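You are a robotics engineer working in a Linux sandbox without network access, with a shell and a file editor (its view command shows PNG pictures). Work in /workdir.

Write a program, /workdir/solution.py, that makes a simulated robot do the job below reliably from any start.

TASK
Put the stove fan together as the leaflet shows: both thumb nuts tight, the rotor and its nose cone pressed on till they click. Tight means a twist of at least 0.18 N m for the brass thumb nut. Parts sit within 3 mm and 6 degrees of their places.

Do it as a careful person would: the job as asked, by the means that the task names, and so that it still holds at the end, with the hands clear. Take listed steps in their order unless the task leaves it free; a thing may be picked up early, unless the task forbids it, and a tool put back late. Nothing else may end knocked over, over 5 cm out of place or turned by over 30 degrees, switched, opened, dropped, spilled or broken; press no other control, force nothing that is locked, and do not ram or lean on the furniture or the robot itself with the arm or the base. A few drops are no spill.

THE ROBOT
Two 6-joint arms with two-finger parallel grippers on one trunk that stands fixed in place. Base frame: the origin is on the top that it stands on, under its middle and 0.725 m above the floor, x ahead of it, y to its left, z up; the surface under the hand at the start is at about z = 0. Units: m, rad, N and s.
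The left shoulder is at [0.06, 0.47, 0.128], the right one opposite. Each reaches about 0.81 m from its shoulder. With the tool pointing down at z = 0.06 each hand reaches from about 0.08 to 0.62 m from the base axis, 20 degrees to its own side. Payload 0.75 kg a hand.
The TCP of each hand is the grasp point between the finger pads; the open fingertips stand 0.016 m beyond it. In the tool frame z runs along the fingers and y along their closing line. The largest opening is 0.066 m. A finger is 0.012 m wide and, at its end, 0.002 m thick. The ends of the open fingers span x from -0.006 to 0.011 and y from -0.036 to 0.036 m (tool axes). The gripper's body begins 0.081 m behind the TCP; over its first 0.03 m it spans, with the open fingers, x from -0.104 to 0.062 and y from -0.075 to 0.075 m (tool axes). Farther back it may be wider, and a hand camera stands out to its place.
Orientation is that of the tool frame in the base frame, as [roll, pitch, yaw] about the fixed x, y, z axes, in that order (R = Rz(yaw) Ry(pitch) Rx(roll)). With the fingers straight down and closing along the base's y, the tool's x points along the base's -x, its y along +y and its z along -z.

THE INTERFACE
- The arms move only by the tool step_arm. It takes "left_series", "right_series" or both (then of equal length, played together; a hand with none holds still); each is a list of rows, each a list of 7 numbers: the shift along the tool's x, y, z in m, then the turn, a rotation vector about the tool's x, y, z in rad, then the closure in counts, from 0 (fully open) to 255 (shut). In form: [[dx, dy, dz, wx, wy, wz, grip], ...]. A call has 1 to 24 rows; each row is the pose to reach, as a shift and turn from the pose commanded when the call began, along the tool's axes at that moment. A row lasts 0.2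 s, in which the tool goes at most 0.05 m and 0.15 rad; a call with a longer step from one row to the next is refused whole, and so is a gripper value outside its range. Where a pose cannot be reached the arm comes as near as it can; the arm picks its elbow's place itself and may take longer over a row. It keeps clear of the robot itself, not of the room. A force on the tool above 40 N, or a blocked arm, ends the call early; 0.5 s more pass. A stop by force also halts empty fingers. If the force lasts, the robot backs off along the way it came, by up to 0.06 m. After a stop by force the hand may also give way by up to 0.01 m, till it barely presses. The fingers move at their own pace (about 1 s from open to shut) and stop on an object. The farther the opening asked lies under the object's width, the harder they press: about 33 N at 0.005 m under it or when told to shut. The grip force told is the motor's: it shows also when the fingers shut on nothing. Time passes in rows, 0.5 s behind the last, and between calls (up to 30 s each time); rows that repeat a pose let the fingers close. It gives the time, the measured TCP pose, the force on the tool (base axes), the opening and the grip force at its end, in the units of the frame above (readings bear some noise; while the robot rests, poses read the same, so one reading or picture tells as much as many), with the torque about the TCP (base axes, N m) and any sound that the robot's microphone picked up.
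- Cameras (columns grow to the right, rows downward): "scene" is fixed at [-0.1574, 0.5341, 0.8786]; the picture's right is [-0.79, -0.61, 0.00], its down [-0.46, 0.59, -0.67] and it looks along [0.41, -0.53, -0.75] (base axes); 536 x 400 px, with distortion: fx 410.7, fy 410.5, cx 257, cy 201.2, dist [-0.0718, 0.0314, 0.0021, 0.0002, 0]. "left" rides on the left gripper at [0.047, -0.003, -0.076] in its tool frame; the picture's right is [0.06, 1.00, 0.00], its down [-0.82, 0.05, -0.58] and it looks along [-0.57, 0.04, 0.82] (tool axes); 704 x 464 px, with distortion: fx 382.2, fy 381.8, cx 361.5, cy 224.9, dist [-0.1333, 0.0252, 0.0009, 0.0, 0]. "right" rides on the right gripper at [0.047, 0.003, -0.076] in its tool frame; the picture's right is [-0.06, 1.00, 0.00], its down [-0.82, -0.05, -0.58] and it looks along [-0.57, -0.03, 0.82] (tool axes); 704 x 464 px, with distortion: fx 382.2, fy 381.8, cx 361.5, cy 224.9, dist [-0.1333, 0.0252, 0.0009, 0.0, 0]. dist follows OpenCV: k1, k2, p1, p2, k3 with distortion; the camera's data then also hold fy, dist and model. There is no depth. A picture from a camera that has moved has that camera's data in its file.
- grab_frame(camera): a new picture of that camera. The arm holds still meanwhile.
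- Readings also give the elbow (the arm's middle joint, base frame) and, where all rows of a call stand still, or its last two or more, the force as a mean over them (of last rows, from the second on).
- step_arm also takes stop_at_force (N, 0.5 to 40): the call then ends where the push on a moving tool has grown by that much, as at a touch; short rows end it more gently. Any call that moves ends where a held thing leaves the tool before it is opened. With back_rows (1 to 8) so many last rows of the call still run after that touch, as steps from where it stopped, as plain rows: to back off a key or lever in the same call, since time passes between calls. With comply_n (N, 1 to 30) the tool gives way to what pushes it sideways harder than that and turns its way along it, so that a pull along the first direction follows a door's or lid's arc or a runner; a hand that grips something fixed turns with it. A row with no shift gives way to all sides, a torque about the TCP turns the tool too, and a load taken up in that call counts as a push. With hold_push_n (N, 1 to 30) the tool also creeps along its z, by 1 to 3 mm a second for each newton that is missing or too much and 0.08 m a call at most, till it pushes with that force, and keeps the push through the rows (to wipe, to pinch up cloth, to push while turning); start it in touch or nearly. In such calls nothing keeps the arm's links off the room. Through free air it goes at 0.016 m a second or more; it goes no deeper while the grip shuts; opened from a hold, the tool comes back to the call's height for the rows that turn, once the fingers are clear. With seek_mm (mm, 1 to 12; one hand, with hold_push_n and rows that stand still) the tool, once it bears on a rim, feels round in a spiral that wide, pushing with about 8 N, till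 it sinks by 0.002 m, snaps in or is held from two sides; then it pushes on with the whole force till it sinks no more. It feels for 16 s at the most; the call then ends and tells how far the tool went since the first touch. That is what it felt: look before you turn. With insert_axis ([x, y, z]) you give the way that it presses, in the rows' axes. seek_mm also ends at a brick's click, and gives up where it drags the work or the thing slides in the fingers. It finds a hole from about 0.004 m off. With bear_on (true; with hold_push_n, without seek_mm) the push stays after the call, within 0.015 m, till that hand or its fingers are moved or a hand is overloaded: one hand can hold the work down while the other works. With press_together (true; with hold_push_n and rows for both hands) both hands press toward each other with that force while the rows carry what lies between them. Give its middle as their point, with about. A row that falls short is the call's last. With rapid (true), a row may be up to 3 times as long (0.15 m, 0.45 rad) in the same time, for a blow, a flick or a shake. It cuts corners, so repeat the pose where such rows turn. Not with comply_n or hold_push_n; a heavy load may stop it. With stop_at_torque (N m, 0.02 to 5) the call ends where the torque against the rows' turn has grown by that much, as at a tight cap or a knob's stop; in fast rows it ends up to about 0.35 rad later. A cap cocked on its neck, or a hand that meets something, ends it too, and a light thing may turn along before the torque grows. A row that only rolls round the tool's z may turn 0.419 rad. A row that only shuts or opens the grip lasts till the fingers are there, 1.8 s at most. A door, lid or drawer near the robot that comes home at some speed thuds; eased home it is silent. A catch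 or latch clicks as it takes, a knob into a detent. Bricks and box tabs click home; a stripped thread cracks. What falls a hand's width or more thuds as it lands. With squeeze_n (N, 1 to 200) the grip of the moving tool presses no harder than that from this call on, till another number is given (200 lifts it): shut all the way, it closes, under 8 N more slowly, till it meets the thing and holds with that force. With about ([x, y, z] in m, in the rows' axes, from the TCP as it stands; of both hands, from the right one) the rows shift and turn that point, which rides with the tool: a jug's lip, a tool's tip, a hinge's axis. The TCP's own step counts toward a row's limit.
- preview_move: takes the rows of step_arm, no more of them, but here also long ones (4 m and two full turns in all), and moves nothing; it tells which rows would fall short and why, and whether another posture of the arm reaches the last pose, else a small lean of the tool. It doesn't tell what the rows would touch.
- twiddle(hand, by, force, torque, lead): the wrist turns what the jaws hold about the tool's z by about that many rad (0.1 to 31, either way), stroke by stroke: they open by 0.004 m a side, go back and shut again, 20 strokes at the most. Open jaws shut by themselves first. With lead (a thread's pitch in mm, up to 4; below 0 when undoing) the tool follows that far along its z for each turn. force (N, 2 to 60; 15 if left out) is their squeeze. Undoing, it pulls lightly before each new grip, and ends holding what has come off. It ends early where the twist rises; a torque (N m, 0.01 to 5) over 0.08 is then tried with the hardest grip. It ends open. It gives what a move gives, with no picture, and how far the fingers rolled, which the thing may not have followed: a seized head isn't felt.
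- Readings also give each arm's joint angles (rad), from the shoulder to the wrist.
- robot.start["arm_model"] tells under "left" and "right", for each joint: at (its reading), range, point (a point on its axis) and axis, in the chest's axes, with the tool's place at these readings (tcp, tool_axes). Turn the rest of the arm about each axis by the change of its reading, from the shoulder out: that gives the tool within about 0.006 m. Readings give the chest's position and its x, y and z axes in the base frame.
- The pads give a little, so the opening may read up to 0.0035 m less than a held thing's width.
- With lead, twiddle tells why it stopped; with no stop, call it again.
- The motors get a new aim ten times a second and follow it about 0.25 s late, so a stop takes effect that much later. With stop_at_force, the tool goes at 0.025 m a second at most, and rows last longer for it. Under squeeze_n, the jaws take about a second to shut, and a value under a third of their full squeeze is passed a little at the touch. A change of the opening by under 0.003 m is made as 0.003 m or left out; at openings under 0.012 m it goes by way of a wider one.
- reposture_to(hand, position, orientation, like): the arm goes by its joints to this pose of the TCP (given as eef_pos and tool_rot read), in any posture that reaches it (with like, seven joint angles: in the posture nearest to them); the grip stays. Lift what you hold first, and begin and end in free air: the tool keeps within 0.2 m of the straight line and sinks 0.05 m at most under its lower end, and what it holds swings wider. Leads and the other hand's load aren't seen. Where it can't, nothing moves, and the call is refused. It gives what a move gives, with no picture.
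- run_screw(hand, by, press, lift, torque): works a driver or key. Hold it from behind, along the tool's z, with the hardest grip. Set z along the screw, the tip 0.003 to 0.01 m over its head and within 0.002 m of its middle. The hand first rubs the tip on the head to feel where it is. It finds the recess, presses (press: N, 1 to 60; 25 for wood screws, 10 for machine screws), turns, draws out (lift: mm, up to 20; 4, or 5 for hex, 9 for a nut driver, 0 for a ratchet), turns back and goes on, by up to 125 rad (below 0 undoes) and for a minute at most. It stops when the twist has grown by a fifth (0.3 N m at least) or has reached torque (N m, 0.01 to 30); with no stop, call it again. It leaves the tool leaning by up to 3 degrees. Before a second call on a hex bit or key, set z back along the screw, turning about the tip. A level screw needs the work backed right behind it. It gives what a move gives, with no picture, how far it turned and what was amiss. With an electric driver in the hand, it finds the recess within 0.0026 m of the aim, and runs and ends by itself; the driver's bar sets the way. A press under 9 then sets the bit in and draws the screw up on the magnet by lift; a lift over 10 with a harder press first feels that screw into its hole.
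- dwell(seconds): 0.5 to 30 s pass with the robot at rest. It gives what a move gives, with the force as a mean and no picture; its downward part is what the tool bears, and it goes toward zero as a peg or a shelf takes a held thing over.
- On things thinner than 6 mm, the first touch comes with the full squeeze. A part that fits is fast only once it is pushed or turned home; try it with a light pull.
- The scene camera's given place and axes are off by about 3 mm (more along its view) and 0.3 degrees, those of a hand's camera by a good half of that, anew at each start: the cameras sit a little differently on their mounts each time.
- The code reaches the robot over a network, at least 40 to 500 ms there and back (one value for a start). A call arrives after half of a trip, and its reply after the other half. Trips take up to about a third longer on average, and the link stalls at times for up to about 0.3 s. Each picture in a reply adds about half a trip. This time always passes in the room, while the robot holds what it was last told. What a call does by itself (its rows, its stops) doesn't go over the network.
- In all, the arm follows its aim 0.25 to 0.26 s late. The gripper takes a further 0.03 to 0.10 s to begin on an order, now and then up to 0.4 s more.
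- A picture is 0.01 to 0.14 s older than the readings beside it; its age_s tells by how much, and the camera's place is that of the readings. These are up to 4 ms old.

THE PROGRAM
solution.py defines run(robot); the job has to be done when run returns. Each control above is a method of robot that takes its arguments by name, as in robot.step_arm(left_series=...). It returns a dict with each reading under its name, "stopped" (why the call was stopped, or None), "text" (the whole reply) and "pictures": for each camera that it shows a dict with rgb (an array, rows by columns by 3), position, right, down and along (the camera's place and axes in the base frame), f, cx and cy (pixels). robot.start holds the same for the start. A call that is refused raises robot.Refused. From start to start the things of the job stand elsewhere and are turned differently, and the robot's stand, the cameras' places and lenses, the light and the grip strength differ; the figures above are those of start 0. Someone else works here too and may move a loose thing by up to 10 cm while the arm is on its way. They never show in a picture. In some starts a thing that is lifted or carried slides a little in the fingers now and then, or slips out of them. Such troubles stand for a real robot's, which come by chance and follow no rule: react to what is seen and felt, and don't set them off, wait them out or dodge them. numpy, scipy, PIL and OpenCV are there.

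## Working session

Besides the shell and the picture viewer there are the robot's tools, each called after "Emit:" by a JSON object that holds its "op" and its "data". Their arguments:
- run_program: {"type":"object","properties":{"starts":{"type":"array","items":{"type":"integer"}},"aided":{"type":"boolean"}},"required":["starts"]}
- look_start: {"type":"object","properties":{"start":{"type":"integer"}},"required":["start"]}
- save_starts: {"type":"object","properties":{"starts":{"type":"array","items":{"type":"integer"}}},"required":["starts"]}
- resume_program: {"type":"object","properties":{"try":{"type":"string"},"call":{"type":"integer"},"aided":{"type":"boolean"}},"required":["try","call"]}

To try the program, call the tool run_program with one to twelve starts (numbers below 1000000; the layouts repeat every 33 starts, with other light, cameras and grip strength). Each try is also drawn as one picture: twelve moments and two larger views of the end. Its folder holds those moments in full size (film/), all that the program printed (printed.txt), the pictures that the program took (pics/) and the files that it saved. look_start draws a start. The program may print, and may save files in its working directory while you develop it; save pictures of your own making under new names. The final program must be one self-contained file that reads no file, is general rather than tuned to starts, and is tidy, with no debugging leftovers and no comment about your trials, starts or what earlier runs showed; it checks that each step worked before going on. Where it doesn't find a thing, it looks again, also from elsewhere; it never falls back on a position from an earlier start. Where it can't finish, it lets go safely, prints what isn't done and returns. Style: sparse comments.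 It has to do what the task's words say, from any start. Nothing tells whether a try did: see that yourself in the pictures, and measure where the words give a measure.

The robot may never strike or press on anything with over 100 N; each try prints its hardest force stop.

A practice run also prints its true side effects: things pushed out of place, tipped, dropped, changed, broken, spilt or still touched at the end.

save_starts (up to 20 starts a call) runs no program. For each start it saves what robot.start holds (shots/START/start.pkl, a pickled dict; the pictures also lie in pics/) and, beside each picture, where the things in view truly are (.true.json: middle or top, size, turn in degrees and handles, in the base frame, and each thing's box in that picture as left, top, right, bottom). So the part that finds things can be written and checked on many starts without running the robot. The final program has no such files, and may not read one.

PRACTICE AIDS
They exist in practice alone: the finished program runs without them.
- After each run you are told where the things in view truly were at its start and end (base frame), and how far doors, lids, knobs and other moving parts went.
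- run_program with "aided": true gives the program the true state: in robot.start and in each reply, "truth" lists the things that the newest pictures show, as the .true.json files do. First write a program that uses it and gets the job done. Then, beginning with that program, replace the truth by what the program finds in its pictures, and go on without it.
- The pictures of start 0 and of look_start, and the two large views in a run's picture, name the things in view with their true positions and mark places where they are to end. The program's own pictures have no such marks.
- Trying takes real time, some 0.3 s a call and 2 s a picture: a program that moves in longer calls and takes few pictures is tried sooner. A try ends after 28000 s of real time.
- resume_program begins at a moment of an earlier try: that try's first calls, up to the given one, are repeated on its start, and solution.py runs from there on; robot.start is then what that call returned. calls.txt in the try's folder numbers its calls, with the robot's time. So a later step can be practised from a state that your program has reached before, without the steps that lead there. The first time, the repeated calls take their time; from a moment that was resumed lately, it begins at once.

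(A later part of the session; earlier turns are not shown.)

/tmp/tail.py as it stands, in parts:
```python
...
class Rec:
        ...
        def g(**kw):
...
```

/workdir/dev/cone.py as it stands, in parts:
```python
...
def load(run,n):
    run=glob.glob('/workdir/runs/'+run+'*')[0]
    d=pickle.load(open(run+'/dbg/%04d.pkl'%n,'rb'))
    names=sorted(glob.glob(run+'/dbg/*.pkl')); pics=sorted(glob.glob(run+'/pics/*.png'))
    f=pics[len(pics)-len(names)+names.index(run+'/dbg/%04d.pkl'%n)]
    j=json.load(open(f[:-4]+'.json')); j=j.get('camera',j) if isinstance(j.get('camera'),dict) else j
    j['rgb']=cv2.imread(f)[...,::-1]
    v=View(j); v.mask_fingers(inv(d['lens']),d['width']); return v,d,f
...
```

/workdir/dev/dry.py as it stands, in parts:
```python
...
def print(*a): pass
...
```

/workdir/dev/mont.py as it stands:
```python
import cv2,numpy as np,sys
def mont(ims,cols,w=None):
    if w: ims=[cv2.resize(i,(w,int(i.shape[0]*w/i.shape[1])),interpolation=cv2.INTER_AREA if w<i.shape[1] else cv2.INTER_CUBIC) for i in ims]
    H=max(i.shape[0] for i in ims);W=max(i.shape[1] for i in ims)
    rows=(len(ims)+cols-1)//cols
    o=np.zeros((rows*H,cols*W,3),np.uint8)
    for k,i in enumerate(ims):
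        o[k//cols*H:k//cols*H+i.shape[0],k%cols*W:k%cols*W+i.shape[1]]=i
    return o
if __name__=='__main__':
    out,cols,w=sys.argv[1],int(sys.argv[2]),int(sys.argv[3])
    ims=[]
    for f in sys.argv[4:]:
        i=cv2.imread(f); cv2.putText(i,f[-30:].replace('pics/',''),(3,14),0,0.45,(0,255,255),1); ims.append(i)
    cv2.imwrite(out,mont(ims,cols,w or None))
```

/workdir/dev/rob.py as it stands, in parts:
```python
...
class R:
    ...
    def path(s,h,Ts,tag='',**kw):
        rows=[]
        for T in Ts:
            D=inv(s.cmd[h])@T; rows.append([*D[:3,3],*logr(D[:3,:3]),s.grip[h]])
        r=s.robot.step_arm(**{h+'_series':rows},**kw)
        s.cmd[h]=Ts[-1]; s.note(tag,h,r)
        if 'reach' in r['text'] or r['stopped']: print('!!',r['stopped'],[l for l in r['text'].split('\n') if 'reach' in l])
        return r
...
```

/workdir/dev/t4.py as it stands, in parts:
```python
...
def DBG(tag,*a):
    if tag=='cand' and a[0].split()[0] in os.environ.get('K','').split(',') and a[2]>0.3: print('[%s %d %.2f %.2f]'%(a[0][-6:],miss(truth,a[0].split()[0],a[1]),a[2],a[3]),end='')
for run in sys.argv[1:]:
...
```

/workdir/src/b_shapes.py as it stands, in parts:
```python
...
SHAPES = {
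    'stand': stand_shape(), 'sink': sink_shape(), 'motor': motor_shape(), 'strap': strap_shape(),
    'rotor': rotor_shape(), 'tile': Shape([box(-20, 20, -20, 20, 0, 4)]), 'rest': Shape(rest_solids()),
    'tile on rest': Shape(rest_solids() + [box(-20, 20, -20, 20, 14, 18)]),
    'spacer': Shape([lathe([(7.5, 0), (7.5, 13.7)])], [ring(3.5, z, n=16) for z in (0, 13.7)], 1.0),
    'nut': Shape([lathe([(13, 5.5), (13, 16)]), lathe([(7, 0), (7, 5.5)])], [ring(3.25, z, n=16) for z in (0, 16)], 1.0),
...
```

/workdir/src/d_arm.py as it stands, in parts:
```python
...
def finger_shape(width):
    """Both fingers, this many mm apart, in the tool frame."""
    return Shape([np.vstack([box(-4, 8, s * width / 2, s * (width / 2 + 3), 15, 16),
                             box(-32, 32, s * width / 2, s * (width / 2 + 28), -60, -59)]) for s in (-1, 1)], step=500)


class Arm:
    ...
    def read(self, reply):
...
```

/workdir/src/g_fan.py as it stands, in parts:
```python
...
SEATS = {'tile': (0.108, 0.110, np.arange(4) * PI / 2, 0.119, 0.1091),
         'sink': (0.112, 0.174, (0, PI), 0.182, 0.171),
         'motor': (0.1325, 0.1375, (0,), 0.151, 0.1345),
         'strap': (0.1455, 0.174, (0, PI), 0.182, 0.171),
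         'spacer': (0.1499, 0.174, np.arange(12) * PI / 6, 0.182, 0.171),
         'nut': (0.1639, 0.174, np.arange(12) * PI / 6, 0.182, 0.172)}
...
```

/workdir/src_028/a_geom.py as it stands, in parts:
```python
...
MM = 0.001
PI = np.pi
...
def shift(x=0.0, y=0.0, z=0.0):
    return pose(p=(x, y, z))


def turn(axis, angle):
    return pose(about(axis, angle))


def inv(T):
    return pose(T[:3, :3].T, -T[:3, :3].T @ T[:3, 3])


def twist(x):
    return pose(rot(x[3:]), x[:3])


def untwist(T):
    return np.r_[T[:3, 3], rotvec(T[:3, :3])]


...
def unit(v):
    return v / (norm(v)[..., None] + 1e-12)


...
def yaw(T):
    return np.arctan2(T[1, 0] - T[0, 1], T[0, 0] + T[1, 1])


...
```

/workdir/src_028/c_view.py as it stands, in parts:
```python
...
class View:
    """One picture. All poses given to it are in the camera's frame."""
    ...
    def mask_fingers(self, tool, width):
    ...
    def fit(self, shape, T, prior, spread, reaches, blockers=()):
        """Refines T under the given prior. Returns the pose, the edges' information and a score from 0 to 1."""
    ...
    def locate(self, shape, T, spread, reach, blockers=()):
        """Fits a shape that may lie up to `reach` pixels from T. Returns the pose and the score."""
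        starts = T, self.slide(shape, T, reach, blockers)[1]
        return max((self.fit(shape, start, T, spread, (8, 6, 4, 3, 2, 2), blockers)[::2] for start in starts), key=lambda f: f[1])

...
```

View /workdir/view/m1.png

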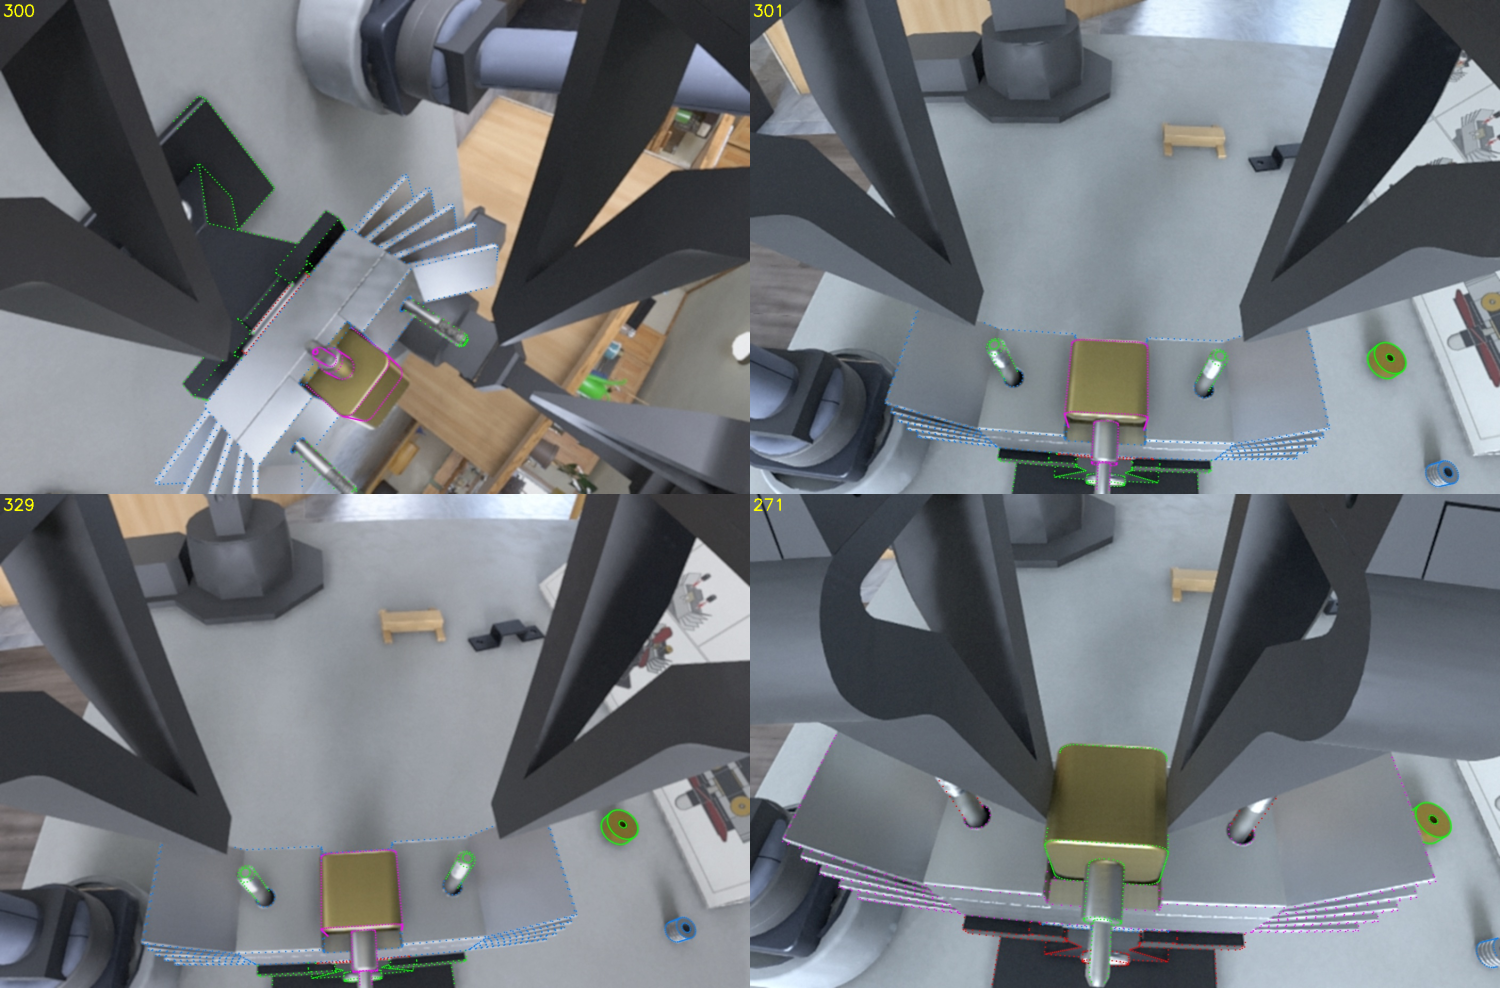

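```bash
cd /workdir/dev; python3 -c "
import cv2,numpy as np
r='/workdir/runs/031_start1/dbg/%04d.jpg'
a=[cv2.imread(r%n)[500:880,460:900] for n in (262,272,294,300)]
cv2.imwrite('/workdir/view/m1.png',cv2.resize(np.vstack([np.hstack(a[:2]),np.hstack(a[2:])]),None,fx=1.6,fy=1.6,interpolation=cv2.INTER_CUBIC))"
```

```text
(no output)
```

View /workdir/view/m1.png

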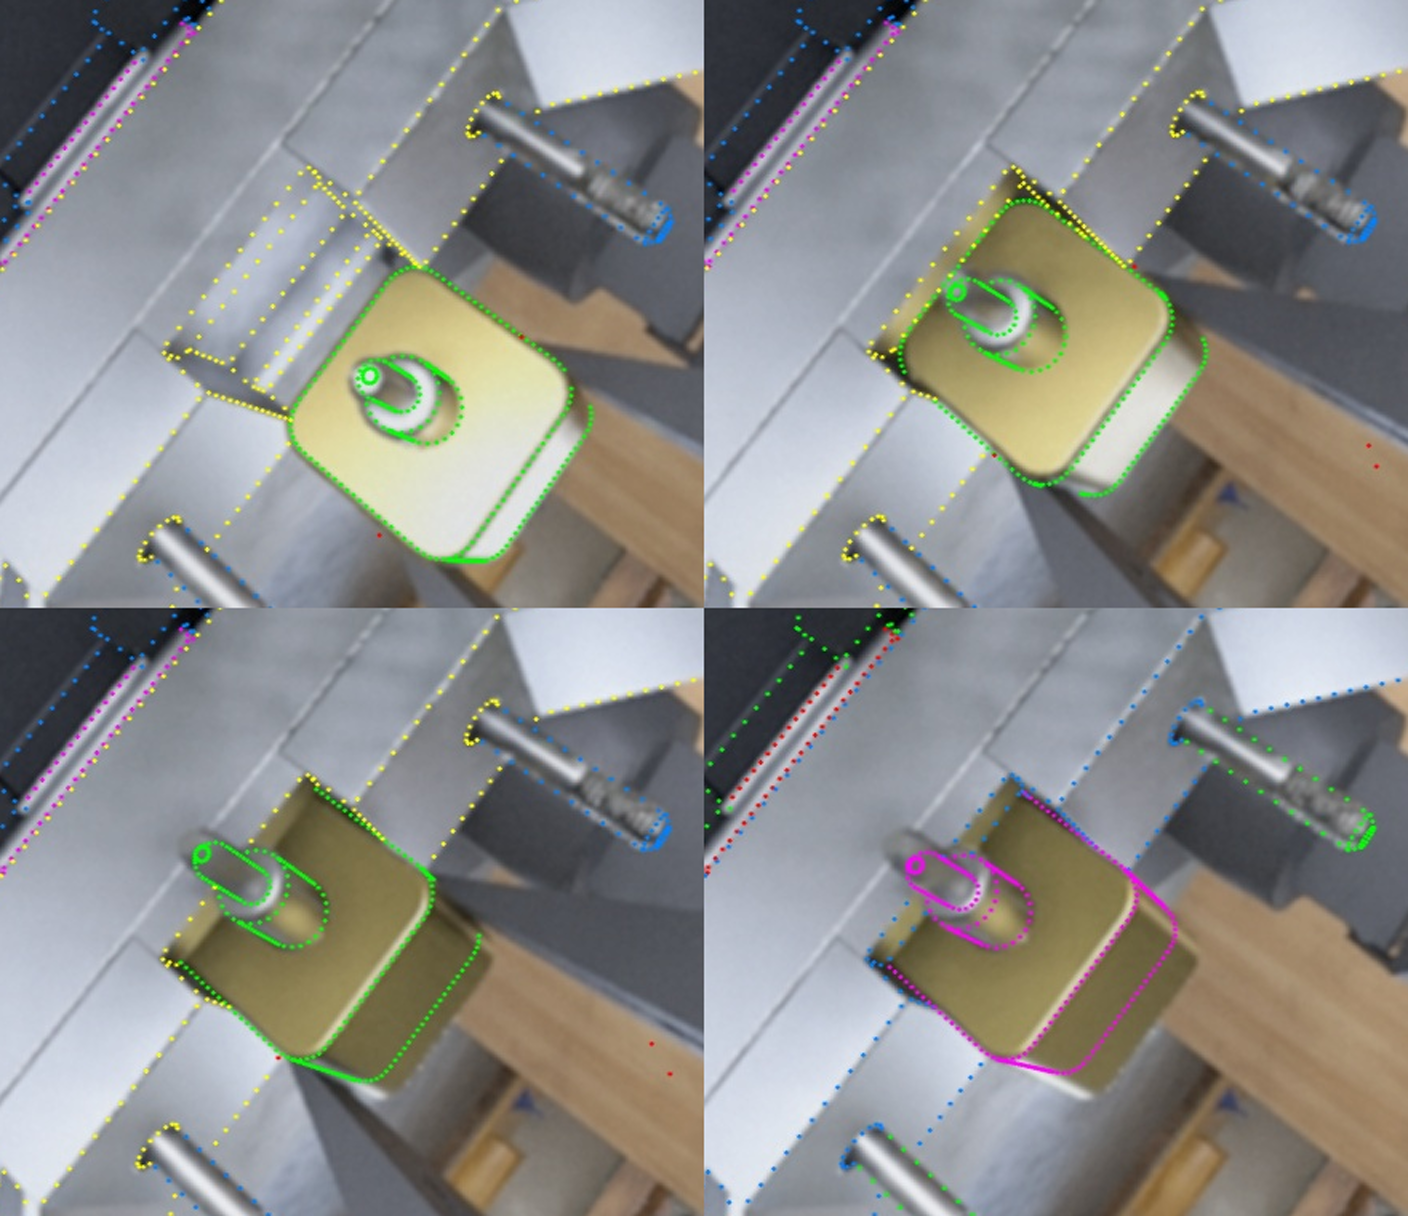

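```bash
cd /workdir/runs; for r in 025_* 026_* 027_* 028_* 031_*; do f=$r/log.txt; [ -f $f ] || f=$r/printed.txt; echo "== $r"; grep -h -e 'in motor' -e 'result motor' $f | cut -c1-80; done; grep -h -e 'in tile' -e 'result tile' 028_*/log.txt 031_*/log.txt | cut -c1-80
```

```text
== 025_start0
 279 in motor [ 0.3  0.4 -1.6  8.9 -2.6 -0.4]
 285 result motor [ 0.1 -1.5  1.1 36.3 -5.8  0.7]
== 025_start1
 226 in motor [  0.8  -6.2   0.4 -27.9   3.9  -2.2]
 236 in motor [ 0.5 -1.4 -0.6  9.2 -6.   2.9]
 242 result motor [  0.1   0.3   0.4 -23.7  11.1 -17.1]
== 025_start2
 238 in motor [ 0.5  0.7 -1.6  5.4  1.4  2.5]
 244 result motor [ 0.4 -1.1  1.1 24.2 -8.  -3.4]
== 025_start3
 287 in motor [ 0.2 -0.5 -1.5  2.4  6.2  4. ]
 293 result motor [ -0.3   1.7  -0.6 -40.4  -1.6   7.9]
== 025_start4
== 025_start5
 201 in motor [ 0.4 -0.  -1.4 10.2 -4.2 -1.8]
 207 result motor [ 0.1 -1.6  1.2 20.8 -2.   1.3]
== 026_start1
 257 in motor [ -0.6   0.9  -1.9 -13.7   4.8   1.6]
 264 result motor [-0.1  0.5 -0.  -2.5 -4.3 12.1]
== 026_start2
 235 in motor [  0.3  -0.6  -2.  -19.6  -0.7   4.9]
 242 result motor [  0.5  -1.    0.4 -14.7  -3.    5.8]
== 026_start3
 250 in motor [  0.3  -0.5   5.3 -15.4  -4.5  10.2]
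 264 in motor [-0.5  0.1 -0.1 11.2 -0.  -1. ]
 271 result motor [  0.3   0.3   1.2 -31.  -16.6  -4.9]
== 026_start5
 273 in motor [ -0.1  -0.4  -2.  -24.    1.5   8.1]
 280 result motor [  1.   -0.5   0.3  -4.8 -29.5   4.9]
== 027_start2
== 028_start1
 302 in motor [-0.3 -7.1  2.8  0.6 -0.8  0.1]
 315 in motor [  0.7  -2.8   3.5 -44.2   1.9  -1.5]
 327 in motor [  0.5  -1.8  -2.7 -18.1   2.7   1.6]
 334 result motor [ 1.  -0.4  0.2  2.1 -7.5  6.5]
== 028_start10
 369 in motor [ 0.2  0.6  3.1 -4.1  2.8  2.2]
 392 in motor [-0.1 -0.7 -1.9  8.4  1.5  0.2]
 399 result motor [-0.3 -0.3  0.1 14.1 16.   4. ]
== 028_start11
 258 in motor [ 0.1 -0.9  2.9 -9.1 -2.  -3.7]
 270 in motor [ -0.3  -1.    3.6 -10.8   0.1  -0.9]
 284 in motor [ -0.2  -1.   -1.9 -14.    4.5  -1.4]
 291 result motor [  0.6   0.5  -0.2  -0.4 -28.1   4.3]
== 028_start3
 384 in motor [-0.6  0.4  3.1 11.2  6.4 -3.9]
 402 in motor [ 0.3 -0.7 -1.8  1.7  2.1  3.7]
 409 result motor [  0.6   0.3   0.    6.2 -27.   17.1]
== 028_start7
 209 in motor [-0.1 -0.5 -2.2 -2.4  0.4  4.9]
 216 result motor [  0.3  -0.   -0.1   7.    1.2 -16.6]
== 028_start8
 267 in motor [ 0.6  1.5  3.8 -3.1 -5.3 -2.2]
 279 in motor [-0.  -0.9 -1.8  1.2 -5.7  2.9]
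 286 result motor [-0.6 -0.3  0.1  4.  30.7 -5.8]
== 031_start1
 272 in motor [  0.6  -0.3   2.5 -18.5  -5.4  -0.3]
 294 in motor [ 0.2 -0.9 -1.7 65.2 -1.7  0.9]
 301 result motor [-0.1 -1.8 -0.6  4.8  4.6 13.6]
 317 result motor [  1.6  -1.2  -0.1  45.  -60.  -18.6]
 407 in motor [ -0.3   1.1  -1.6 -13.6   6.7  -0.3]
 414 result motor [ 0.2  0.2 -0.2  0.6 -8.6 15.4]
== 031_start11
 294 in motor [  0.3  -1.3   3.5 -11.8  -3.3  -0.6]
 311 in motor [ 0.1  0.9  2.1 28.9 -1.1  1.3]
 324 in motor [ 0.2  0.1  2.8 -7.5  0.9 -2.8]
 334 in motor [-0.1 -1.2  3.6 -7.1  1.6 -0.5]
 355 in motor [ 0.4 -0.8 -2.  -4.   2.5 -3.3]
 362 result motor [  0.9   0.6  -0.1  -3.1 -28.3   5.8]
== 031_start7
 241 in motor [ 0.1 -0.3 -2.1  0.5 -2.9  3.1]
 248 result motor [-0.1 -0.   0.1  7.2  2.8  9.7]
== 031_start8
 300 in motor [  0.3  -1.1   3.1 -32.6  -8.   -3.2]
 313 in motor [-0.  -0.6 -1.7 -2.9  0.8  3.2]
 320 result motor [ -1.    0.    0.    1.   31.2 -13.4]
 181 in tile [-0.6  0.9  0.1 19.6 -4.3 -3.9]
 196 in tile [ -0.7   0.3  -1.1 -19.8  -3.2   0.9]
 203 result tile [ -0.9   0.6   0.6  -1.8 -13.8  -2.5]
 161 in tile [-0.9  0.3  0.2  0.7 10.1 -3.5]
 172 in tile [-1.3  0.2  0.5 -3.3 -2.1 -1.7]
 183 in tile [-1.4  0.4  0.3 -0.6  6.  -0.6]
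 202 in tile [-1.4 -0.   0.3 -2.5 -0.3  1.6]
 212 in tile [-0.7  1.6  1.   3.7  3.3  2.4]
 226 in tile [-0.7  0.3  0.4  0.8 -0.5  2.7]
 240 in tile [ -1.7  -0.7   4.4 -10.1  12.4   2.7]
 249 in tile [-2.7  0.9  4.4 -0.7 14.3  2. ]
 266 in tile [ 0.4 -0.1 -1.5 -2.2 -3.2 -1.2]
 273 result tile [ -0.    0.1   0.5  -3.5 -10.3   0.2]
 153 in tile [-0.7 -0.5  0.1 -1.5  3.1  0.5]
 166 in tile [-0.5 -0.2 -1.9 -0.7 -3.6 -1.1]
 173 result tile [-0.6 -0.1 -0.1 -6.1 -4.4 -3.7]
 165 in tile [-1.5  0.4 -0.1  0.2  4.3  1.4]
 172 result tile [-1.8  0.5  0.8 -3.6 16.1  2.2]
 213 in tile [ 0.4  0.9  0.7  0.3  6.  -2.8]
 230 in tile [ 1.   1.   1.1 -7.   4.4 -7.5]
 245 in tile [ 0.1  1.2  0.9  0.8  1.4 -0. ]
 258 in tile [ 1.   0.3  0.8 -2.   0.9  0.2]
 265 in tile [-0.2  0.8  1.  -1.4  2.2  1.7]
 281 in tile [  1.9   0.3   4.8  -2.5 -10.7  -3.4]
 294 in tile [-0.4  0.3 -0.7 -2.8  7.3 -1.2]
 301 result tile [-0.3  0.5  0.3 -6.7  5.5 -5.7]
 109 in tile [-0.1  0.5 -0.6 41.4  2.   2.7]
 116 result tile [  0.1   0.6   0.9  42.9 -19.6   2.2]
 167 in tile [0.1 0.3 0.2 4.9 2.  3.1]
 182 in tile [-0.2 -0.1 -1.3  0.2 -9.6  2.1]
 189 result tile [-0.6  0.1  0.4 -3.9 -4.4  1. ]
 163 in tile [-0.5 -0.4 -1.8 -1.7 -4.2 -1.6]
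 170 result tile [-0.6 -0.3  0.2 -7.8 -7.6 -1.1]
 194 in tile [ 0.2 -0.1 -1.7  0.4 -2.2 -0.9]
 201 result tile [  0.1   0.1  -0.6  -0.5 -24.5  -5.5]
 136 in tile [-0.   0.3 -1.5  0.9 -0.1 -2.8]
 143 result tile [ -0.1   0.4   0.2 -10.8  -4.1  -2.9]
 192 in tile [-0.1 -0.4 -1.6  2.4 -0.8  1.4]
 199 result tile [-0.8 -0.1  0.3 -6.9 -5.1 -1.1]
```

```bash
cd /workdir/dev; cat t7.py | head -40; ls ../runs/031_start1 | head -20 | tr '\n' ' '; ls ../runs/031_start1/pics | sed -n 100,106p; cat load.py | head -30
```

```text
exec(open('/workdir/dev/load.py').read())
import types
m=types.ModuleType('solution'); m.__dict__.update(globals())
class U(pickle.Unpickler):
    def find_class(s,mod,name): return globals()[name] if name in globals() and not mod.startswith('numpy') else super().find_class(mod,name)
def ck(p): return U(open('/workdir/runs/'+p+'.pkl','rb')).load()[0]
if __name__=='__main__' and len(sys.argv)>1:
  def DBG(*a): print(*a,end=' ')
  job=ck(sys.argv[1])
  job.travel=lambda arm,q: print(q.round(2)); job.confirm=lambda *a:None
  for arm in job.arms: arm.set_fingers=lambda w:None
  for kind,x,turns in (('tile',0,(PI/2,-PI/2)),('sink',0,(0,PI)),('motor',0,(PI/2,-PI/2)),('spacer',STUD,(0,PI)),('spacer',-STUD,(0,)),('nut',STUD,(0,)),('nut',-STUD,(0,))):
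    for arm in job.arms:
      for a in turns:
        tool=job.seat(kind,x,0)@shift(z=GRASPS[kind][0]+0.015)@turn(2,a+(PI/2 if kind=='tile' else 0))@pose(DOWN)
        q=arm.reach(tool)
        if q is None or (kind=='nut' and arm is job.left): continue
        q0=arm.q; arm.q=q; print(kind,arm.name,round(a,1),end=' ')
        try: job.attend(arm,kind,tool)
        except Failed as e: print(e)
        arm.q=q0
calls.txt ck0000.pkl ck0062.pkl ck0116.pkl ck0170.pkl ck0225.pkl ck0317.pkl ck0322.pkl ck0344.pkl ck0346.pkl ck0364.pkl ck0414.pkl ck0470.pkl ck0524.pkl ck0576.pkl ck0719.pkl ck0858.pkl ck0957.pkl ck1040.pkl ck1072.pkl 1136_left.png
1144_right.json
1144_right.png
1146_right.json
1146_right.png
114_left.json
114_left.png
import pickle,time,sys,glob,os
sys.path.insert(0,'/workdir/dev')
from mont import mont
def DBG(*a): pass
for f in sorted(glob.glob('/workdir/src/[a-h]_*.py')): exec(compile(open(f).read(),f,'exec'))
np.set_printoptions(precision=1,suppress=True,linewidth=200)
def draw(view,items,size=None,pad=25,gamma=0.7,zoom=1):
    pts=[view.outline(sh,T,[o for o in items if o[1] is not T])[1] for sh,T in items]
    a=np.vstack(pts); h,w=view.rgb.shape[:2]
    if len(a)==0 or not size: a=np.array([[0,0],[w,h]])
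    x0,y0=np.maximum(a.min(0)-pad,0).astype(int); x1,y1=np.minimum(a.max(0)+pad,[w,h]).astype(int)
    if size: zoom=size/max(x1-x0,y1-y0)
    im=cv2.resize(((view.rgb[y0:y1,x0:x1,::-1]/255.)**gamma*255).astype(np.uint8),None,fx=zoom,fy=zoom,interpolation=cv2.INTER_CUBIC)
    for p,col in zip(pts,[(0,255,0),(0,0,255),(255,128,0),(255,0,255),(0,255,255)]*5):
        for u in p: cv2.circle(im,tuple(np.rint(((u-[x0,y0]+.5)*zoom-.5)*16).astype(int)),10,col,-1,cv2.LINE_AA,4)
    return np.ascontiguousarray(im[::-1,::-1])
NAMES={'stand':'stand','rotor':'rotor','tile on rest':'tile rest','rest':'tile rest','tile':'electric tile','leaflet':'leaflet','sink':'sink','motor':'fan motor','strap':'strap','nut':'nut','spacer':'spacer','cone':'cone'}
def miss(truth,kind,T):
    ts=[t for t in truth if NAMES[kind] in t['name']]
    if not ts: return 999
    c=apply(T,SHAPES[kind].middle)
    return min(norm(c[:2]-t['centre'][:2]) for t in ts)*1000
def survey(run):
    st,vs=pickle.load(open(run+'/survey.pkl','rb'))
    class Rb: start=st
    sc=Scene(Rb); views=[]
    for d in vs:
        v=View(d['pic']); v.arm=getattr(sc,d['arm']); v.q=d['q']; v.arm.mount=d['mount']; v.mask_fingers(inv(d['mount']),d['width']); views.append(v)
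    return st,sc,views
def survey(run,name='survey42.pkl',start=None):
```

```bash
cd /workdir/dev; export OMP_NUM_THREADS=1 OPENBLAS_NUM_THREADS=1; cat > t11.py <<'E'
exec(open('/workdir/dev/load.py').read())
import json,re
def pic(run,n):
    d=pickle.load(open('%s/dbg/%04d.pkl'%(run,n),'rb'))
    f=glob.glob('%s/pics/%03d_%s.png'%(run,n,d['arm']))[0]
    j=json.load(open(f[:-3]+'json')); j['rgb']=cv2.imread(f)[...,::-1].copy()
    if 'f' not in j: j['f']=j['fx']
    v=View(j); v.mask_fingers(inv(d['lens']),d['width']); return v,d
def joint(views,shape,T,spread,rough):
    # views: (view, eye, blockers)
    prior=T
    for reaches in ((6,4,3),(3,2,2)):
        L=np.linalg.inv(spread); b=-L@untwist(inv(prior)@T); sc=[]
        for view,eye,bl in views:
            S=inv(eye)@T; loose=np.diag([2,2,2,60,60,60])**2*1e-6
            found,info,score=view.fit(shape,S,S,loose,reaches,bl); sc.append(score)
            x=untwist(inv(S)@found); g=(info+np.linalg.inv(loose))@x
            ray=unit(shape.middle-inv(S)[:3,3]); R=np.diag(np.repeat(rough[:2],3))**2; R[:3,:3]+=np.outer(ray,ray)*rough[2]**2
            K=np.linalg.inv(np.eye(6)+info@R)
            L=L+K@info; b=b+K@g
        T=T@twist(np.linalg.solve(L,b))
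    return T,sc
if __name__=='__main__':
  kind=sys.argv[1]
  for run in sorted(glob.glob('/workdir/runs/028*')+glob.glob('/workdir/runs/03[1-9]*')):
    for l in open(run+'/log.txt'):
        m=re.match(r' (\d+) in %s \[(.*)\]'%kind,l)
        if not m: continue
        n=int(m[1]); off=np.array(m[2].split(),float); vs=[]
        for k in (n-1,n):
            v,d=pic(run,k); th={t[0]:t[1] for t in d['things']}; G=th['sink' if kind=='motor' else 'stand']
            if abs(yaw(G))>2: G=G@turn(2,PI)
            G=G@shift(z=SEATS[kind][0]-(0.112 if kind=='motor' else 0))
            vs.append((v,inv(G)@d['eye'],[(SHAPES[a],inv(d['eye'])@th[a]) for a in ('sink','stand') if a=='stand' or kind=='motor']))
            if k<n: T=inv(G)@d['eye']@inv(d['lens'])@d['hold']; vs[0]=vs[0]; tool=inv(G)@d['eye']@inv(d['lens']); w=d['width']
        vs[1][2].append((finger_shape(round(w/MM)),inv(vs[1][1])@tool))
        T=shift(z=SEATS[kind][4]-SEATS[kind][0])@twist(off/1e3)
        out=[]
        for rough in ((1e-4,3e-3,3e-3),):
            J,sc=joint(vs,SHAPES[kind],T,np.diag([2,2,2,40,40,10])**2*1e-6,rough); out.append(untwist(J)[:5]*1e3)
        print(run[-10:],n,'IN ' if off[2]<0 else 'out',off[:5],*out,'%.2f %.2f'%tuple(sc))
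E
python3 t11.py motor
```

```text
Traceback (most recent call last):
  File "/workdir/dev/t11.py", line 31, in <module>
    v,d=pic(run,k); th={t[0]:t[1] for t in d['things']}; G=th['sink' if kind=='motor' else 'stand']
        ~~~^^^^^^^
  File "/workdir/dev/t11.py", line 5, in pic
    f=glob.glob('%s/pics/%03d_%s.png'%(run,n,d['arm']))[0]
      ~~~~~~~~~~~~~~~~~~~~~~~~~~~~~~~~~~~~~~~~~~~~~~~~~^^^
IndexError: list index out of range
```

```bash
cd /workdir/runs; ls 028_start1/pics | wc -l; ls 031_start1/pics/*.png | wc -l;  ls 031_start1/dbg/*.pkl | wc -l; ls 031_start1/pics | grep png | sort -n | sed -n 60,100p | tr '\n' ' '; grep -n 'in motor' 028_start1/log.txt;  ls 028_start1/pics | grep png | sort -n | sed -n 70,100p | tr '\n' ' '; grep -c REFUSED 028_start1/log.txt; df -h /workdir | tail -1
```

```text
384
268
242
265_left.png 269_left.png 274_left.png 276_left.png 281_left.png 292_left.png 297_right.png 299_left.png 300_right.png 310_left.png 311_right.png 313_left.png 314_right.png 333_left.png 334_right.png 341_right.png 342_left.png 349_right.png 353_right.png 359_right.png 368_right.png 371_right.png 375_right.png 378_right.png 385_right.png 390_right.png 397_right.png 408_right.png 413_right.png 416_right.png 423_right.png 425_right.png 430_right.png 436_right.png 441_left.png 443_right.png 444_left.png 452_right.png 453_left.png 459_left.png 460_right.png 255: 302 in motor [-0.3 -7.1  2.8  0.6 -0.8  0.1]
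275: 315 in motor [  0.7  -2.8   3.5 -44.2   1.9  -1.5]
294: 327 in motor [  0.5  -1.8  -2.7 -18.1   2.7   1.6]
240_left.png 245_left.png 247_left.png 253_left.png 258_left.png 261_right.png 264_left.png 265_right.png 267_left.png 268_right.png 270_left.png 271_right.png 276_left.png 277_right.png 289_right.png 290_left.png 295_left.png 297_left.png 302_left.png 304_left.png 309_left.png 317_left.png 320_right.png 322_left.png 323_right.png 339_left.png 340_right.png 342_left.png 343_right.png 352_left.png 353_right.png 0
/dev/vda        252G  6.1G   76G   8% /
```

```bash
cd /workdir/runs; sed -n '1,8p;260,264p' 031_start1/calls.txt | cut -c1-100; ls 031_start1/pics | grep png | sort -n | head -8 | tr '\n' ' '; grep -c grab_frame 031_start1/calls.txt
```

```text
1 1.8 s reposture_to
2 3.6 s reposture_to
3 4.9 s reposture_to
4 6.0 s dwell
5 6.0 s grab_frame
6 7.7 s reposture_to
7 8.8 s dwell
8 8.8 s grab_frame
260 406.4 s step_arm
261 406.4 s grab_frame
262 407.0 s grab_frame
263 409.6 s step_arm
264 411.8 s step_arm
000_left.png 000_right.png 000_scene.png 006_left.png 009_left.png 013_left.png 016_left.png 020_left.png 265
```

```bash
cd /workdir/dev; export OMP_NUM_THREADS=1 OPENBLAS_NUM_THREADS=1; python3 - <<'E'
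s=open('t11.py').read()
s=s.replace("""    f=glob.glob('%s/pics/%03d_%s.png'%(run,n,d['arm']))[0]
""","""    g=[int(l.split()[0]) for l in open(run+'/calls.txt') if 'grab_frame' in l]
    f=sorted(glob.glob(run+'/pics/*.png'),key=lambda p:int(os.path.basename(p).split('_')[0]))[3+g.index(n)]
""")
open('t11.py','w').write(s)
E
python3 t11.py motor; python3 t11.py tile | tail -22
```

```text
028_start1 302 out [-0.3 -7.1  2.8  0.6 -0.8] [-0.4 -7.2  5.1 17.1 19.3] 0.62 0.82
028_start1 315 out [  0.7  -2.8   3.5 -44.2   1.9] [  0.8  -2.2   5.7 -15.8   1. ] 0.66 0.75
028_start1 327 IN  [  0.5  -1.8  -2.7 -18.1   2.7] [ 0.2 -1.9  1.  23.1 19. ] 0.72 0.63
28_start10 369 out [ 0.2  0.6  3.1 -4.1  2.8] [  0.6   0.8   4.8 -10.1  -5.3] 0.73 0.78
28_start10 392 IN  [-0.1 -0.7 -1.9  8.4  1.5] [-0.4 -0.9 -0.1 20.6 10.4] 0.68 0.70
28_start11 258 out [ 0.1 -0.9  2.9 -9.1 -2. ] [ 0.  -0.5  5.2 -9.   0.6] 0.74 0.76
28_start11 270 out [ -0.3  -1.    3.6 -10.8   0.1] [ -0.5  -1.    5.2 -11.8  13.1] 0.76 0.75
28_start11 284 IN  [ -0.2  -1.   -1.9 -14.    4.5] [-0.1 -0.7 -0.  -8.5 12.8] 0.73 0.69
028_start3 384 out [-0.6  0.4  3.1 11.2  6.4] [-0.5  0.4  4.6  8.6  3.7] 0.71 0.84
028_start3 402 IN  [ 0.3 -0.7 -1.8  1.7  2.1] [  0.9  -0.5   0.2  14.3 -28.5] 0.71 0.76
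028_start7 209 IN  [-0.1 -0.5 -2.2 -2.4  0.4] [ 0.4 -0.3 -0.   2.1 -7.2] 0.72 0.75
028_start8 267 out [ 0.6  1.5  3.8 -3.1 -5.3] [  0.7   0.9   5.2 -23.4 -12. ] 0.73 0.80
028_start8 279 IN  [-0.  -0.9 -1.8  1.2 -5.7] [ 0.5 -0.7  0.1 -8.6 -4.3] 0.67 0.72
031_start1 272 out [  0.6  -0.3   2.5 -18.5  -5.4] [  0.7  -0.1   4.5   0.9 -13.4] 0.74 0.75
031_start1 294 IN  [ 0.2 -0.9 -1.7 65.2 -1.7] [-0.3 -0.3  0.3 87.5 22.1] 0.70 0.59
031_start1 407 IN  [ -0.3   1.1  -1.6 -13.6   6.7] [ -0.5   1.2  -0.1 -15.1  12.5] 0.60 0.90
31_start11 294 out [  0.3  -1.3   3.5 -11.8  -3.3] [  0.3  -1.3   5.2 -11.7   5.4] 0.77 0.77
31_start11 311 out [ 0.1  0.9  2.1 28.9 -1.1] [  0.3   1.2   4.   36.1 -11.4] 0.75 0.75
31_start11 324 out [ 0.2  0.1  2.8 -7.5  0.9] [ 0.2  0.9  4.8 10.5  2.6] 0.68 0.75
31_start11 334 out [-0.1 -1.2  3.6 -7.1  1.6] [-0.2 -0.9  5.3  3.8  6.1] 0.77 0.76
31_start11 355 IN  [ 0.4 -0.8 -2.  -4.   2.5] [ 0.7 -0.1  0.1 12.2 -5.5] 0.72 0.74
031_start7 241 IN  [ 0.1 -0.3 -2.1  0.5 -2.9] [  0.5  -0.1   0.1   5.8 -10.4] 0.71 0.74
031_start8 300 out [  0.3  -1.1   3.1 -32.6  -8. ] [  0.3  -0.8   5.1 -30.1  -8.7] 0.75 0.79
031_start8 313 IN  [-0.  -0.6 -1.7 -2.9  0.8] [-0.1 -0.2  0.4  5.3 -1.2] 0.71 0.73
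28_start10 212 out [-0.7  1.6  1.   3.7  3.3] [-1.2  1.   1.5  4.7 -0.1] 0.64 0.84
28_start10 226 out [-0.7  0.3  0.4  0.8 -0.5] [-0.1 -0.8  1.5 11.  -3.9] 0.96 0.85
28_start10 240 out [ -1.7  -0.7   4.4 -10.1  12.4] [ -1.3  -1.8   5.4  -7.4 -12.3] 0.44 0.54
28_start10 249 out [-2.7  0.9  4.4 -0.7 14.3] [ -0.9   1.3   4.6 -43.  -13.3] 0.42 0.76
28_start10 266 IN  [ 0.4 -0.1 -1.5 -2.2 -3.2] [ 0.4  0.4 -0.5 11.   0.3] 0.87 0.86
28_start11 153 out [-0.7 -0.5  0.1 -1.5  3.1] [ 0.5 -0.7  1.5  8.7 -7.7] 0.77 0.87
28_start11 166 IN  [-0.5 -0.2 -1.9 -0.7 -3.6] [ 0.4 -0.5 -0.4 13.5  0.2] 0.86 0.85
028_start3 165 IN  [-1.5  0.4 -0.1  0.2  4.3] [ -0.4  -0.3   1.2   1.9 -30.2] 0.72 0.78
028_start3 213 out [0.4 0.9 0.7 0.3 6. ] [ -0.6   0.8   2.2 -23.5  44.3] 0.68 0.80
028_start3 230 out [ 1.   1.   1.1 -7.   4.4] [ -0.3   1.3   2.2 -21.   35.8] 0.67 0.66
028_start3 245 out [0.1 1.2 0.9 0.8 1.4] [ -0.4   0.5   2.  -19.4  41.9] 0.68 0.68
028_start3 258 out [ 1.   0.3  0.8 -2.   0.9] [ -0.5   1.2   2.5 -24.9  -0.7] 0.94 0.79
028_start3 265 out [-0.2  0.8  1.  -1.4  2.2] [ -0.8   0.    2.4 -23.6   1.2] 0.96 0.90
028_start3 281 out [  1.9   0.3   4.8  -2.5 -10.7] [  2.1  -0.    5.3 -19.5   1.3] 0.14 0.66
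028_start3 294 IN  [-0.4  0.3 -0.7 -2.8  7.3] [ -0.5  -0.3   0.7 -26.5  -4.9] 0.93 0.89
028_start7 109 IN  [-0.1  0.5 -0.6 41.4  2. ] [-0.4 -0.2  0.6 10.4 45.5] 0.93 0.88
028_start8 167 out [0.1 0.3 0.2 4.9 2. ] [-0.3 -0.1  1.3  7.3 15.1] 0.91 0.88
028_start8 182 IN  [-0.2 -0.1 -1.3  0.2 -9.6] [ 0.1 -0.4 -0.2 17.3  7.2] 0.95 0.85
031_start1 163 IN  [-0.5 -0.4 -1.8 -1.7 -4.2] [ 0.6 -0.5 -0.3 18.8 -3.9] 0.88 0.84
31_start11 194 IN  [ 0.2 -0.1 -1.7  0.4 -2.2] [ 0.2  0.2 -0.4  9.4  1.7] 0.94 0.88
031_start7 136 IN  [-0.   0.3 -1.5  0.9 -0.1] [-0.3 -0.1 -0.4  5.8 -0.1] 0.94 0.89
031_start8 192 IN  [-0.1 -0.4 -1.6  2.4 -0.8] [ 0.3 -0.3 -0.4 12.9 -1.4] 0.92 0.84
```

```bash
cd /workdir/dev; export OMP_NUM_THREADS=1 OPENBLAS_NUM_THREADS=1; cat > t12.py <<'E'
__name__='x'; exec(open('/workdir/dev/t11.py').read())
for run in sorted(glob.glob('/workdir/runs/028*')+glob.glob('/workdir/runs/03[1-9]*')):
    for l in open(run+'/log.txt'):
        m=re.match(r' (\d+) (in|result) motor \[(.*)\]',l)
        if not m or (m[2]=='in' and float(m[3].split()[2])>0) or m[1]=='317': continue
        n=int(m[1]); print(run[-10:],n,m[2],end=' ')
        for k in (n-1,n):
            v,d=pic(run,k); th={t[0]:t[1] for t in d['things']}; G=th['sink']
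            if abs(yaw(G))>2: G=G@turn(2,PI)
            T=inv(d['eye'])@G@shift(z=0.0205); bl=[(SHAPES[a],inv(d['eye'])@th[a]) for a in ('sink','stand')]
            lies=[T]+[T@shift(0,s*0.011)@turn(0,-s*0.2)@shift(0,-s*0.013) for s in (-1,1)]
            print(d['arm'][0],' '.join('%.2f'%v.locate(SHAPES['motor'],L,np.diag([0.7,0.7,0.3,10,10,10])**2*1e-6,5,bl)[1] for L in lies),end=' | ')
        print()
E
python3 t12.py
```

```text
028_start1 327 in l 0.71 0.49 0.37 | r 0.62 0.55 0.47 | 
028_start1 334 result r 0.73 0.51 0.57 | l 0.75 0.56 0.38 | 
28_start10 392 in l 0.64 0.33 0.40 | r 0.70 0.53 0.48 | 
28_start10 399 result r 0.71 0.54 0.50 | l 0.74 0.57 0.60 | 
28_start11 284 in l 0.68 0.42 0.39 | r 0.73 0.56 0.52 | 
28_start11 291 result r 0.72 0.55 0.55 | l 0.66 0.48 0.55 | 
028_start3 402 in l 0.53 0.32 0.45 | r 0.71 0.57 0.52 | 
028_start3 409 result r 0.74 0.57 0.54 | l 0.78 0.60 0.64 | 
028_start7 209 in l 0.65 0.46 0.39 | r 0.74 0.59 0.59 | 
028_start7 216 result r 0.76 0.56 0.61 | l 0.83 0.61 0.64 | 
028_start8 279 in l 0.65 0.42 0.48 | r 0.72 0.53 0.57 | 
028_start8 286 result r 0.74 0.56 0.54 | l 0.79 0.50 0.51 | 
031_start1 294 in l 0.59 0.62 0.36 | r 0.55 0.70 0.36 | 
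031_start1 301 result r 0.54 0.72 0.35 | l 0.74 0.74 0.44 | 
031_start1 407 in r 0.64 0.50 0.44 | l 0.77 0.45 0.48 | 
031_start1 414 result l 0.84 0.44 0.45 | r 0.71 0.63 0.57 | 
31_start11 355 in l 0.69 0.46 0.37 | r 0.73 0.57 0.52 | 
31_start11 362 result r 0.74 0.55 0.54 | l 0.72 0.51 0.56 | 
031_start7 241 in l 0.66 0.46 0.41 | r 0.74 0.57 0.59 | 
031_start7 248 result r 0.74 0.54 0.61 | l 0.82 0.64 0.63 | 
031_start8 313 in l 0.68 0.38 0.39 | r 0.71 0.53 0.52 | 
031_start8 320 result r 0.76 0.58 0.54 | l 0.76 0.46 0.54 | 
```

```bash
cd /workdir/runs; ls 028_start7 | grep -v -e ck -e survey | tr '\n' ' '; grep -e result -e ^Trouble -e ' tight ' -e ^END 028_start7/log.txt | cut -c1-120
```

```text
calls.txt dbg film film.png lag.txt log.txt pics printed.txt solution.py  116 result tile [  0.1   0.6   0.9  42.9 -19.6   2.2]
 160 result sink [0.5 0.3 0.9 3.6 0.6 1.7]
 216 result motor [  0.3  -0.   -0.1   7.    1.2 -16.6]
 259 result strap [ -0.   -0.2   0.2 -30.2  -5.8   1.6]
 306 result spacer [-0.7  0.4  0.4 12.9 -2.9 -0.1]
Trouble while fitting the spacer: the spacer is not where it was
 416 result spacer [-0.4 -0.5  0.1  6.4  5.9 -0.7]
Trouble while running a thumb nut down: no way to move the nut
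Trouble while running a thumb nut down: no way to move the nut
Trouble while running a thumb nut down: no way to move the nut
Trouble while running a thumb nut down: no way to move the nut
END ['running a thumb nut down', 'tightening a thumb nut'] [('rotor', False), ('cone', False)]
```

```bash
cd /workdir/dev; export OMP_NUM_THREADS=1 OPENBLAS_NUM_THREADS=1; cat > t13.py <<'E'
__name__='x'; exec(open('/workdir/dev/t11.py').read())
for run in sorted(glob.glob('/workdir/runs/028*')+glob.glob('/workdir/runs/03[1-9]*')):
    for l in open(run+'/log.txt'):
        m=re.match(r' (\d+) (in|result) tile \[(.*)\]',l)
        if not m or (m[2]=='in' and float(m[3].split()[2])>0.25): continue
        n=int(m[1]); print(run[-10:],n,m[2],m[3].split()[2],end=' ')
        for k in (n-1,n)[::1 if m[2]=='in' else -1]:
            v,d=pic(run,k); th={t[0]:t[1] for t in d['things']}; G=th['stand']
            T=inv(d['eye'])@G@shift(z=0.108); bl=[(SHAPES[a],inv(d['eye'])@th[a]) for a in ('stand',)]
            lies=[T]+[T@turn(2,a)@shift(0,0.019)@turn(0,-0.05)@shift(0,-0.02) for a in np.arange(4)*PI/2]
            print(d['arm'][0],' '.join('%.2f'%v.fit(SHAPES['tile'],L,L,np.diag([0.5,0.5,0.1,3,3,10])**2*1e-6,(4,3,2,2),bl)[2] for L in lies),end=' | ')
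        print()
E
python3 t13.py;  python3 -c "
import cv2,numpy as np
a=[cv2.imread('/workdir/runs/%s/dbg/%04d.jpg'%n)[450:830,460:940] for n in (('028_start7',115),('028_start3',300),('031_start7',142),('028_start3',171))]
cv2.imwrite('/workdir/view/m1.png',cv2.resize(np.vstack([np.hstack(a[:2]),np.hstack(a[2:])]),None,fx=1.3,fy=1.3,interpolation=cv2.INTER_CUBIC))"
```

```text
028_start1 181 in 0.1 l 0.83 0.50 0.39 0.56 0.56 | r 0.33 0.37 0.34 0.38 0.47 | 
028_start1 196 in -1.1 l 0.65 0.63 0.42 0.36 0.37 | r 0.42 0.41 0.43 0.39 0.34 | 
028_start1 203 result 0.6 l 0.85 0.92 0.97 0.96 0.81 | r 0.77 0.52 0.67 0.62 0.67 | 
28_start10 161 in 0.2 l 0.46 0.61 0.37 0.45 0.46 | r 0.37 0.51 0.47 0.45 0.48 | 
28_start10 266 in -1.5 l 0.86 0.51 0.50 0.62 0.41 | r 0.52 0.44 0.44 0.42 0.44 | 
28_start10 273 result 0.5 l 0.77 0.83 0.92 0.84 0.66 | r 0.75 0.59 0.56 0.54 0.67 | 
28_start11 153 in 0.1 l 0.38 0.55 0.71 0.27 0.32 | r 0.31 0.50 0.48 0.47 0.45 | 
28_start11 166 in -1.9 l 0.77 0.72 0.47 0.50 0.36 | r 0.52 0.43 0.43 0.43 0.44 | 
28_start11 173 result -0.1 l 0.78 0.84 0.91 0.82 0.63 | r 0.76 0.59 0.45 0.49 0.51 | 
028_start3 165 in -0.1 l 0.42 0.68 0.38 0.55 0.32 | r 0.34 0.44 0.42 0.38 0.35 | 
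028_start3 172 result 0.8 l 0.58 0.91 0.61 0.54 0.52 | r 0.58 0.61 0.55 0.56 0.55 | 
028_start3 294 in -0.7 r 0.73 0.85 0.41 0.38 0.35 | l 0.55 0.52 0.54 0.41 0.49 | 
028_start3 301 result 0.3 r 0.88 0.94 0.97 0.94 0.84 | l 0.93 0.61 0.58 0.53 0.56 | 
028_start7 109 in -0.6 l 0.83 0.67 0.51 0.41 0.91 | r 0.51 0.50 0.34 0.51 0.58 | 
028_start7 116 result 0.9 l 0.85 0.92 0.95 0.92 0.84 | r 0.62 0.50 0.40 0.59 0.81 | 
028_start8 167 in 0.2 l 0.51 0.67 0.40 0.58 0.47 | r 0.33 0.50 0.28 0.50 0.50 | 
028_start8 182 in -1.3 l 0.79 0.66 0.49 0.59 0.41 | r 0.48 0.37 0.44 0.42 0.43 | 
028_start8 189 result 0.4 l 0.77 0.82 0.92 0.82 0.64 | r 0.75 0.65 0.49 0.55 0.48 | 
031_start1 163 in -1.8 l 0.88 0.55 0.58 0.56 0.41 | r 0.54 0.43 0.44 0.42 0.42 | 
031_start1 170 result 0.2 l 0.89 0.90 0.92 0.89 0.72 | r 0.73 0.66 0.52 0.50 0.50 | 
31_start11 194 in -1.7 l 0.77 0.53 0.48 0.71 0.38 | r 0.55 0.45 0.44 0.46 0.50 | 
31_start11 201 result -0.6 l 0.76 0.82 0.90 0.82 0.63 | r 0.76 0.65 0.45 0.50 0.51 | 
031_start7 136 in -1.5 l 0.90 0.48 0.45 0.41 0.62 | r 0.56 0.45 0.33 0.48 0.46 | 
031_start7 143 result 0.2 l 0.88 0.95 0.97 0.95 0.83 | r 0.79 0.61 0.35 0.57 0.52 | 
031_start8 192 in -1.6 l 0.84 0.75 0.49 0.55 0.42 | r 0.53 0.43 0.43 0.43 0.42 | 
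031_start8 199 result 0.3 l 0.74 0.79 0.88 0.80 0.62 | r 0.75 0.60 0.47 0.54 0.49 | 
```

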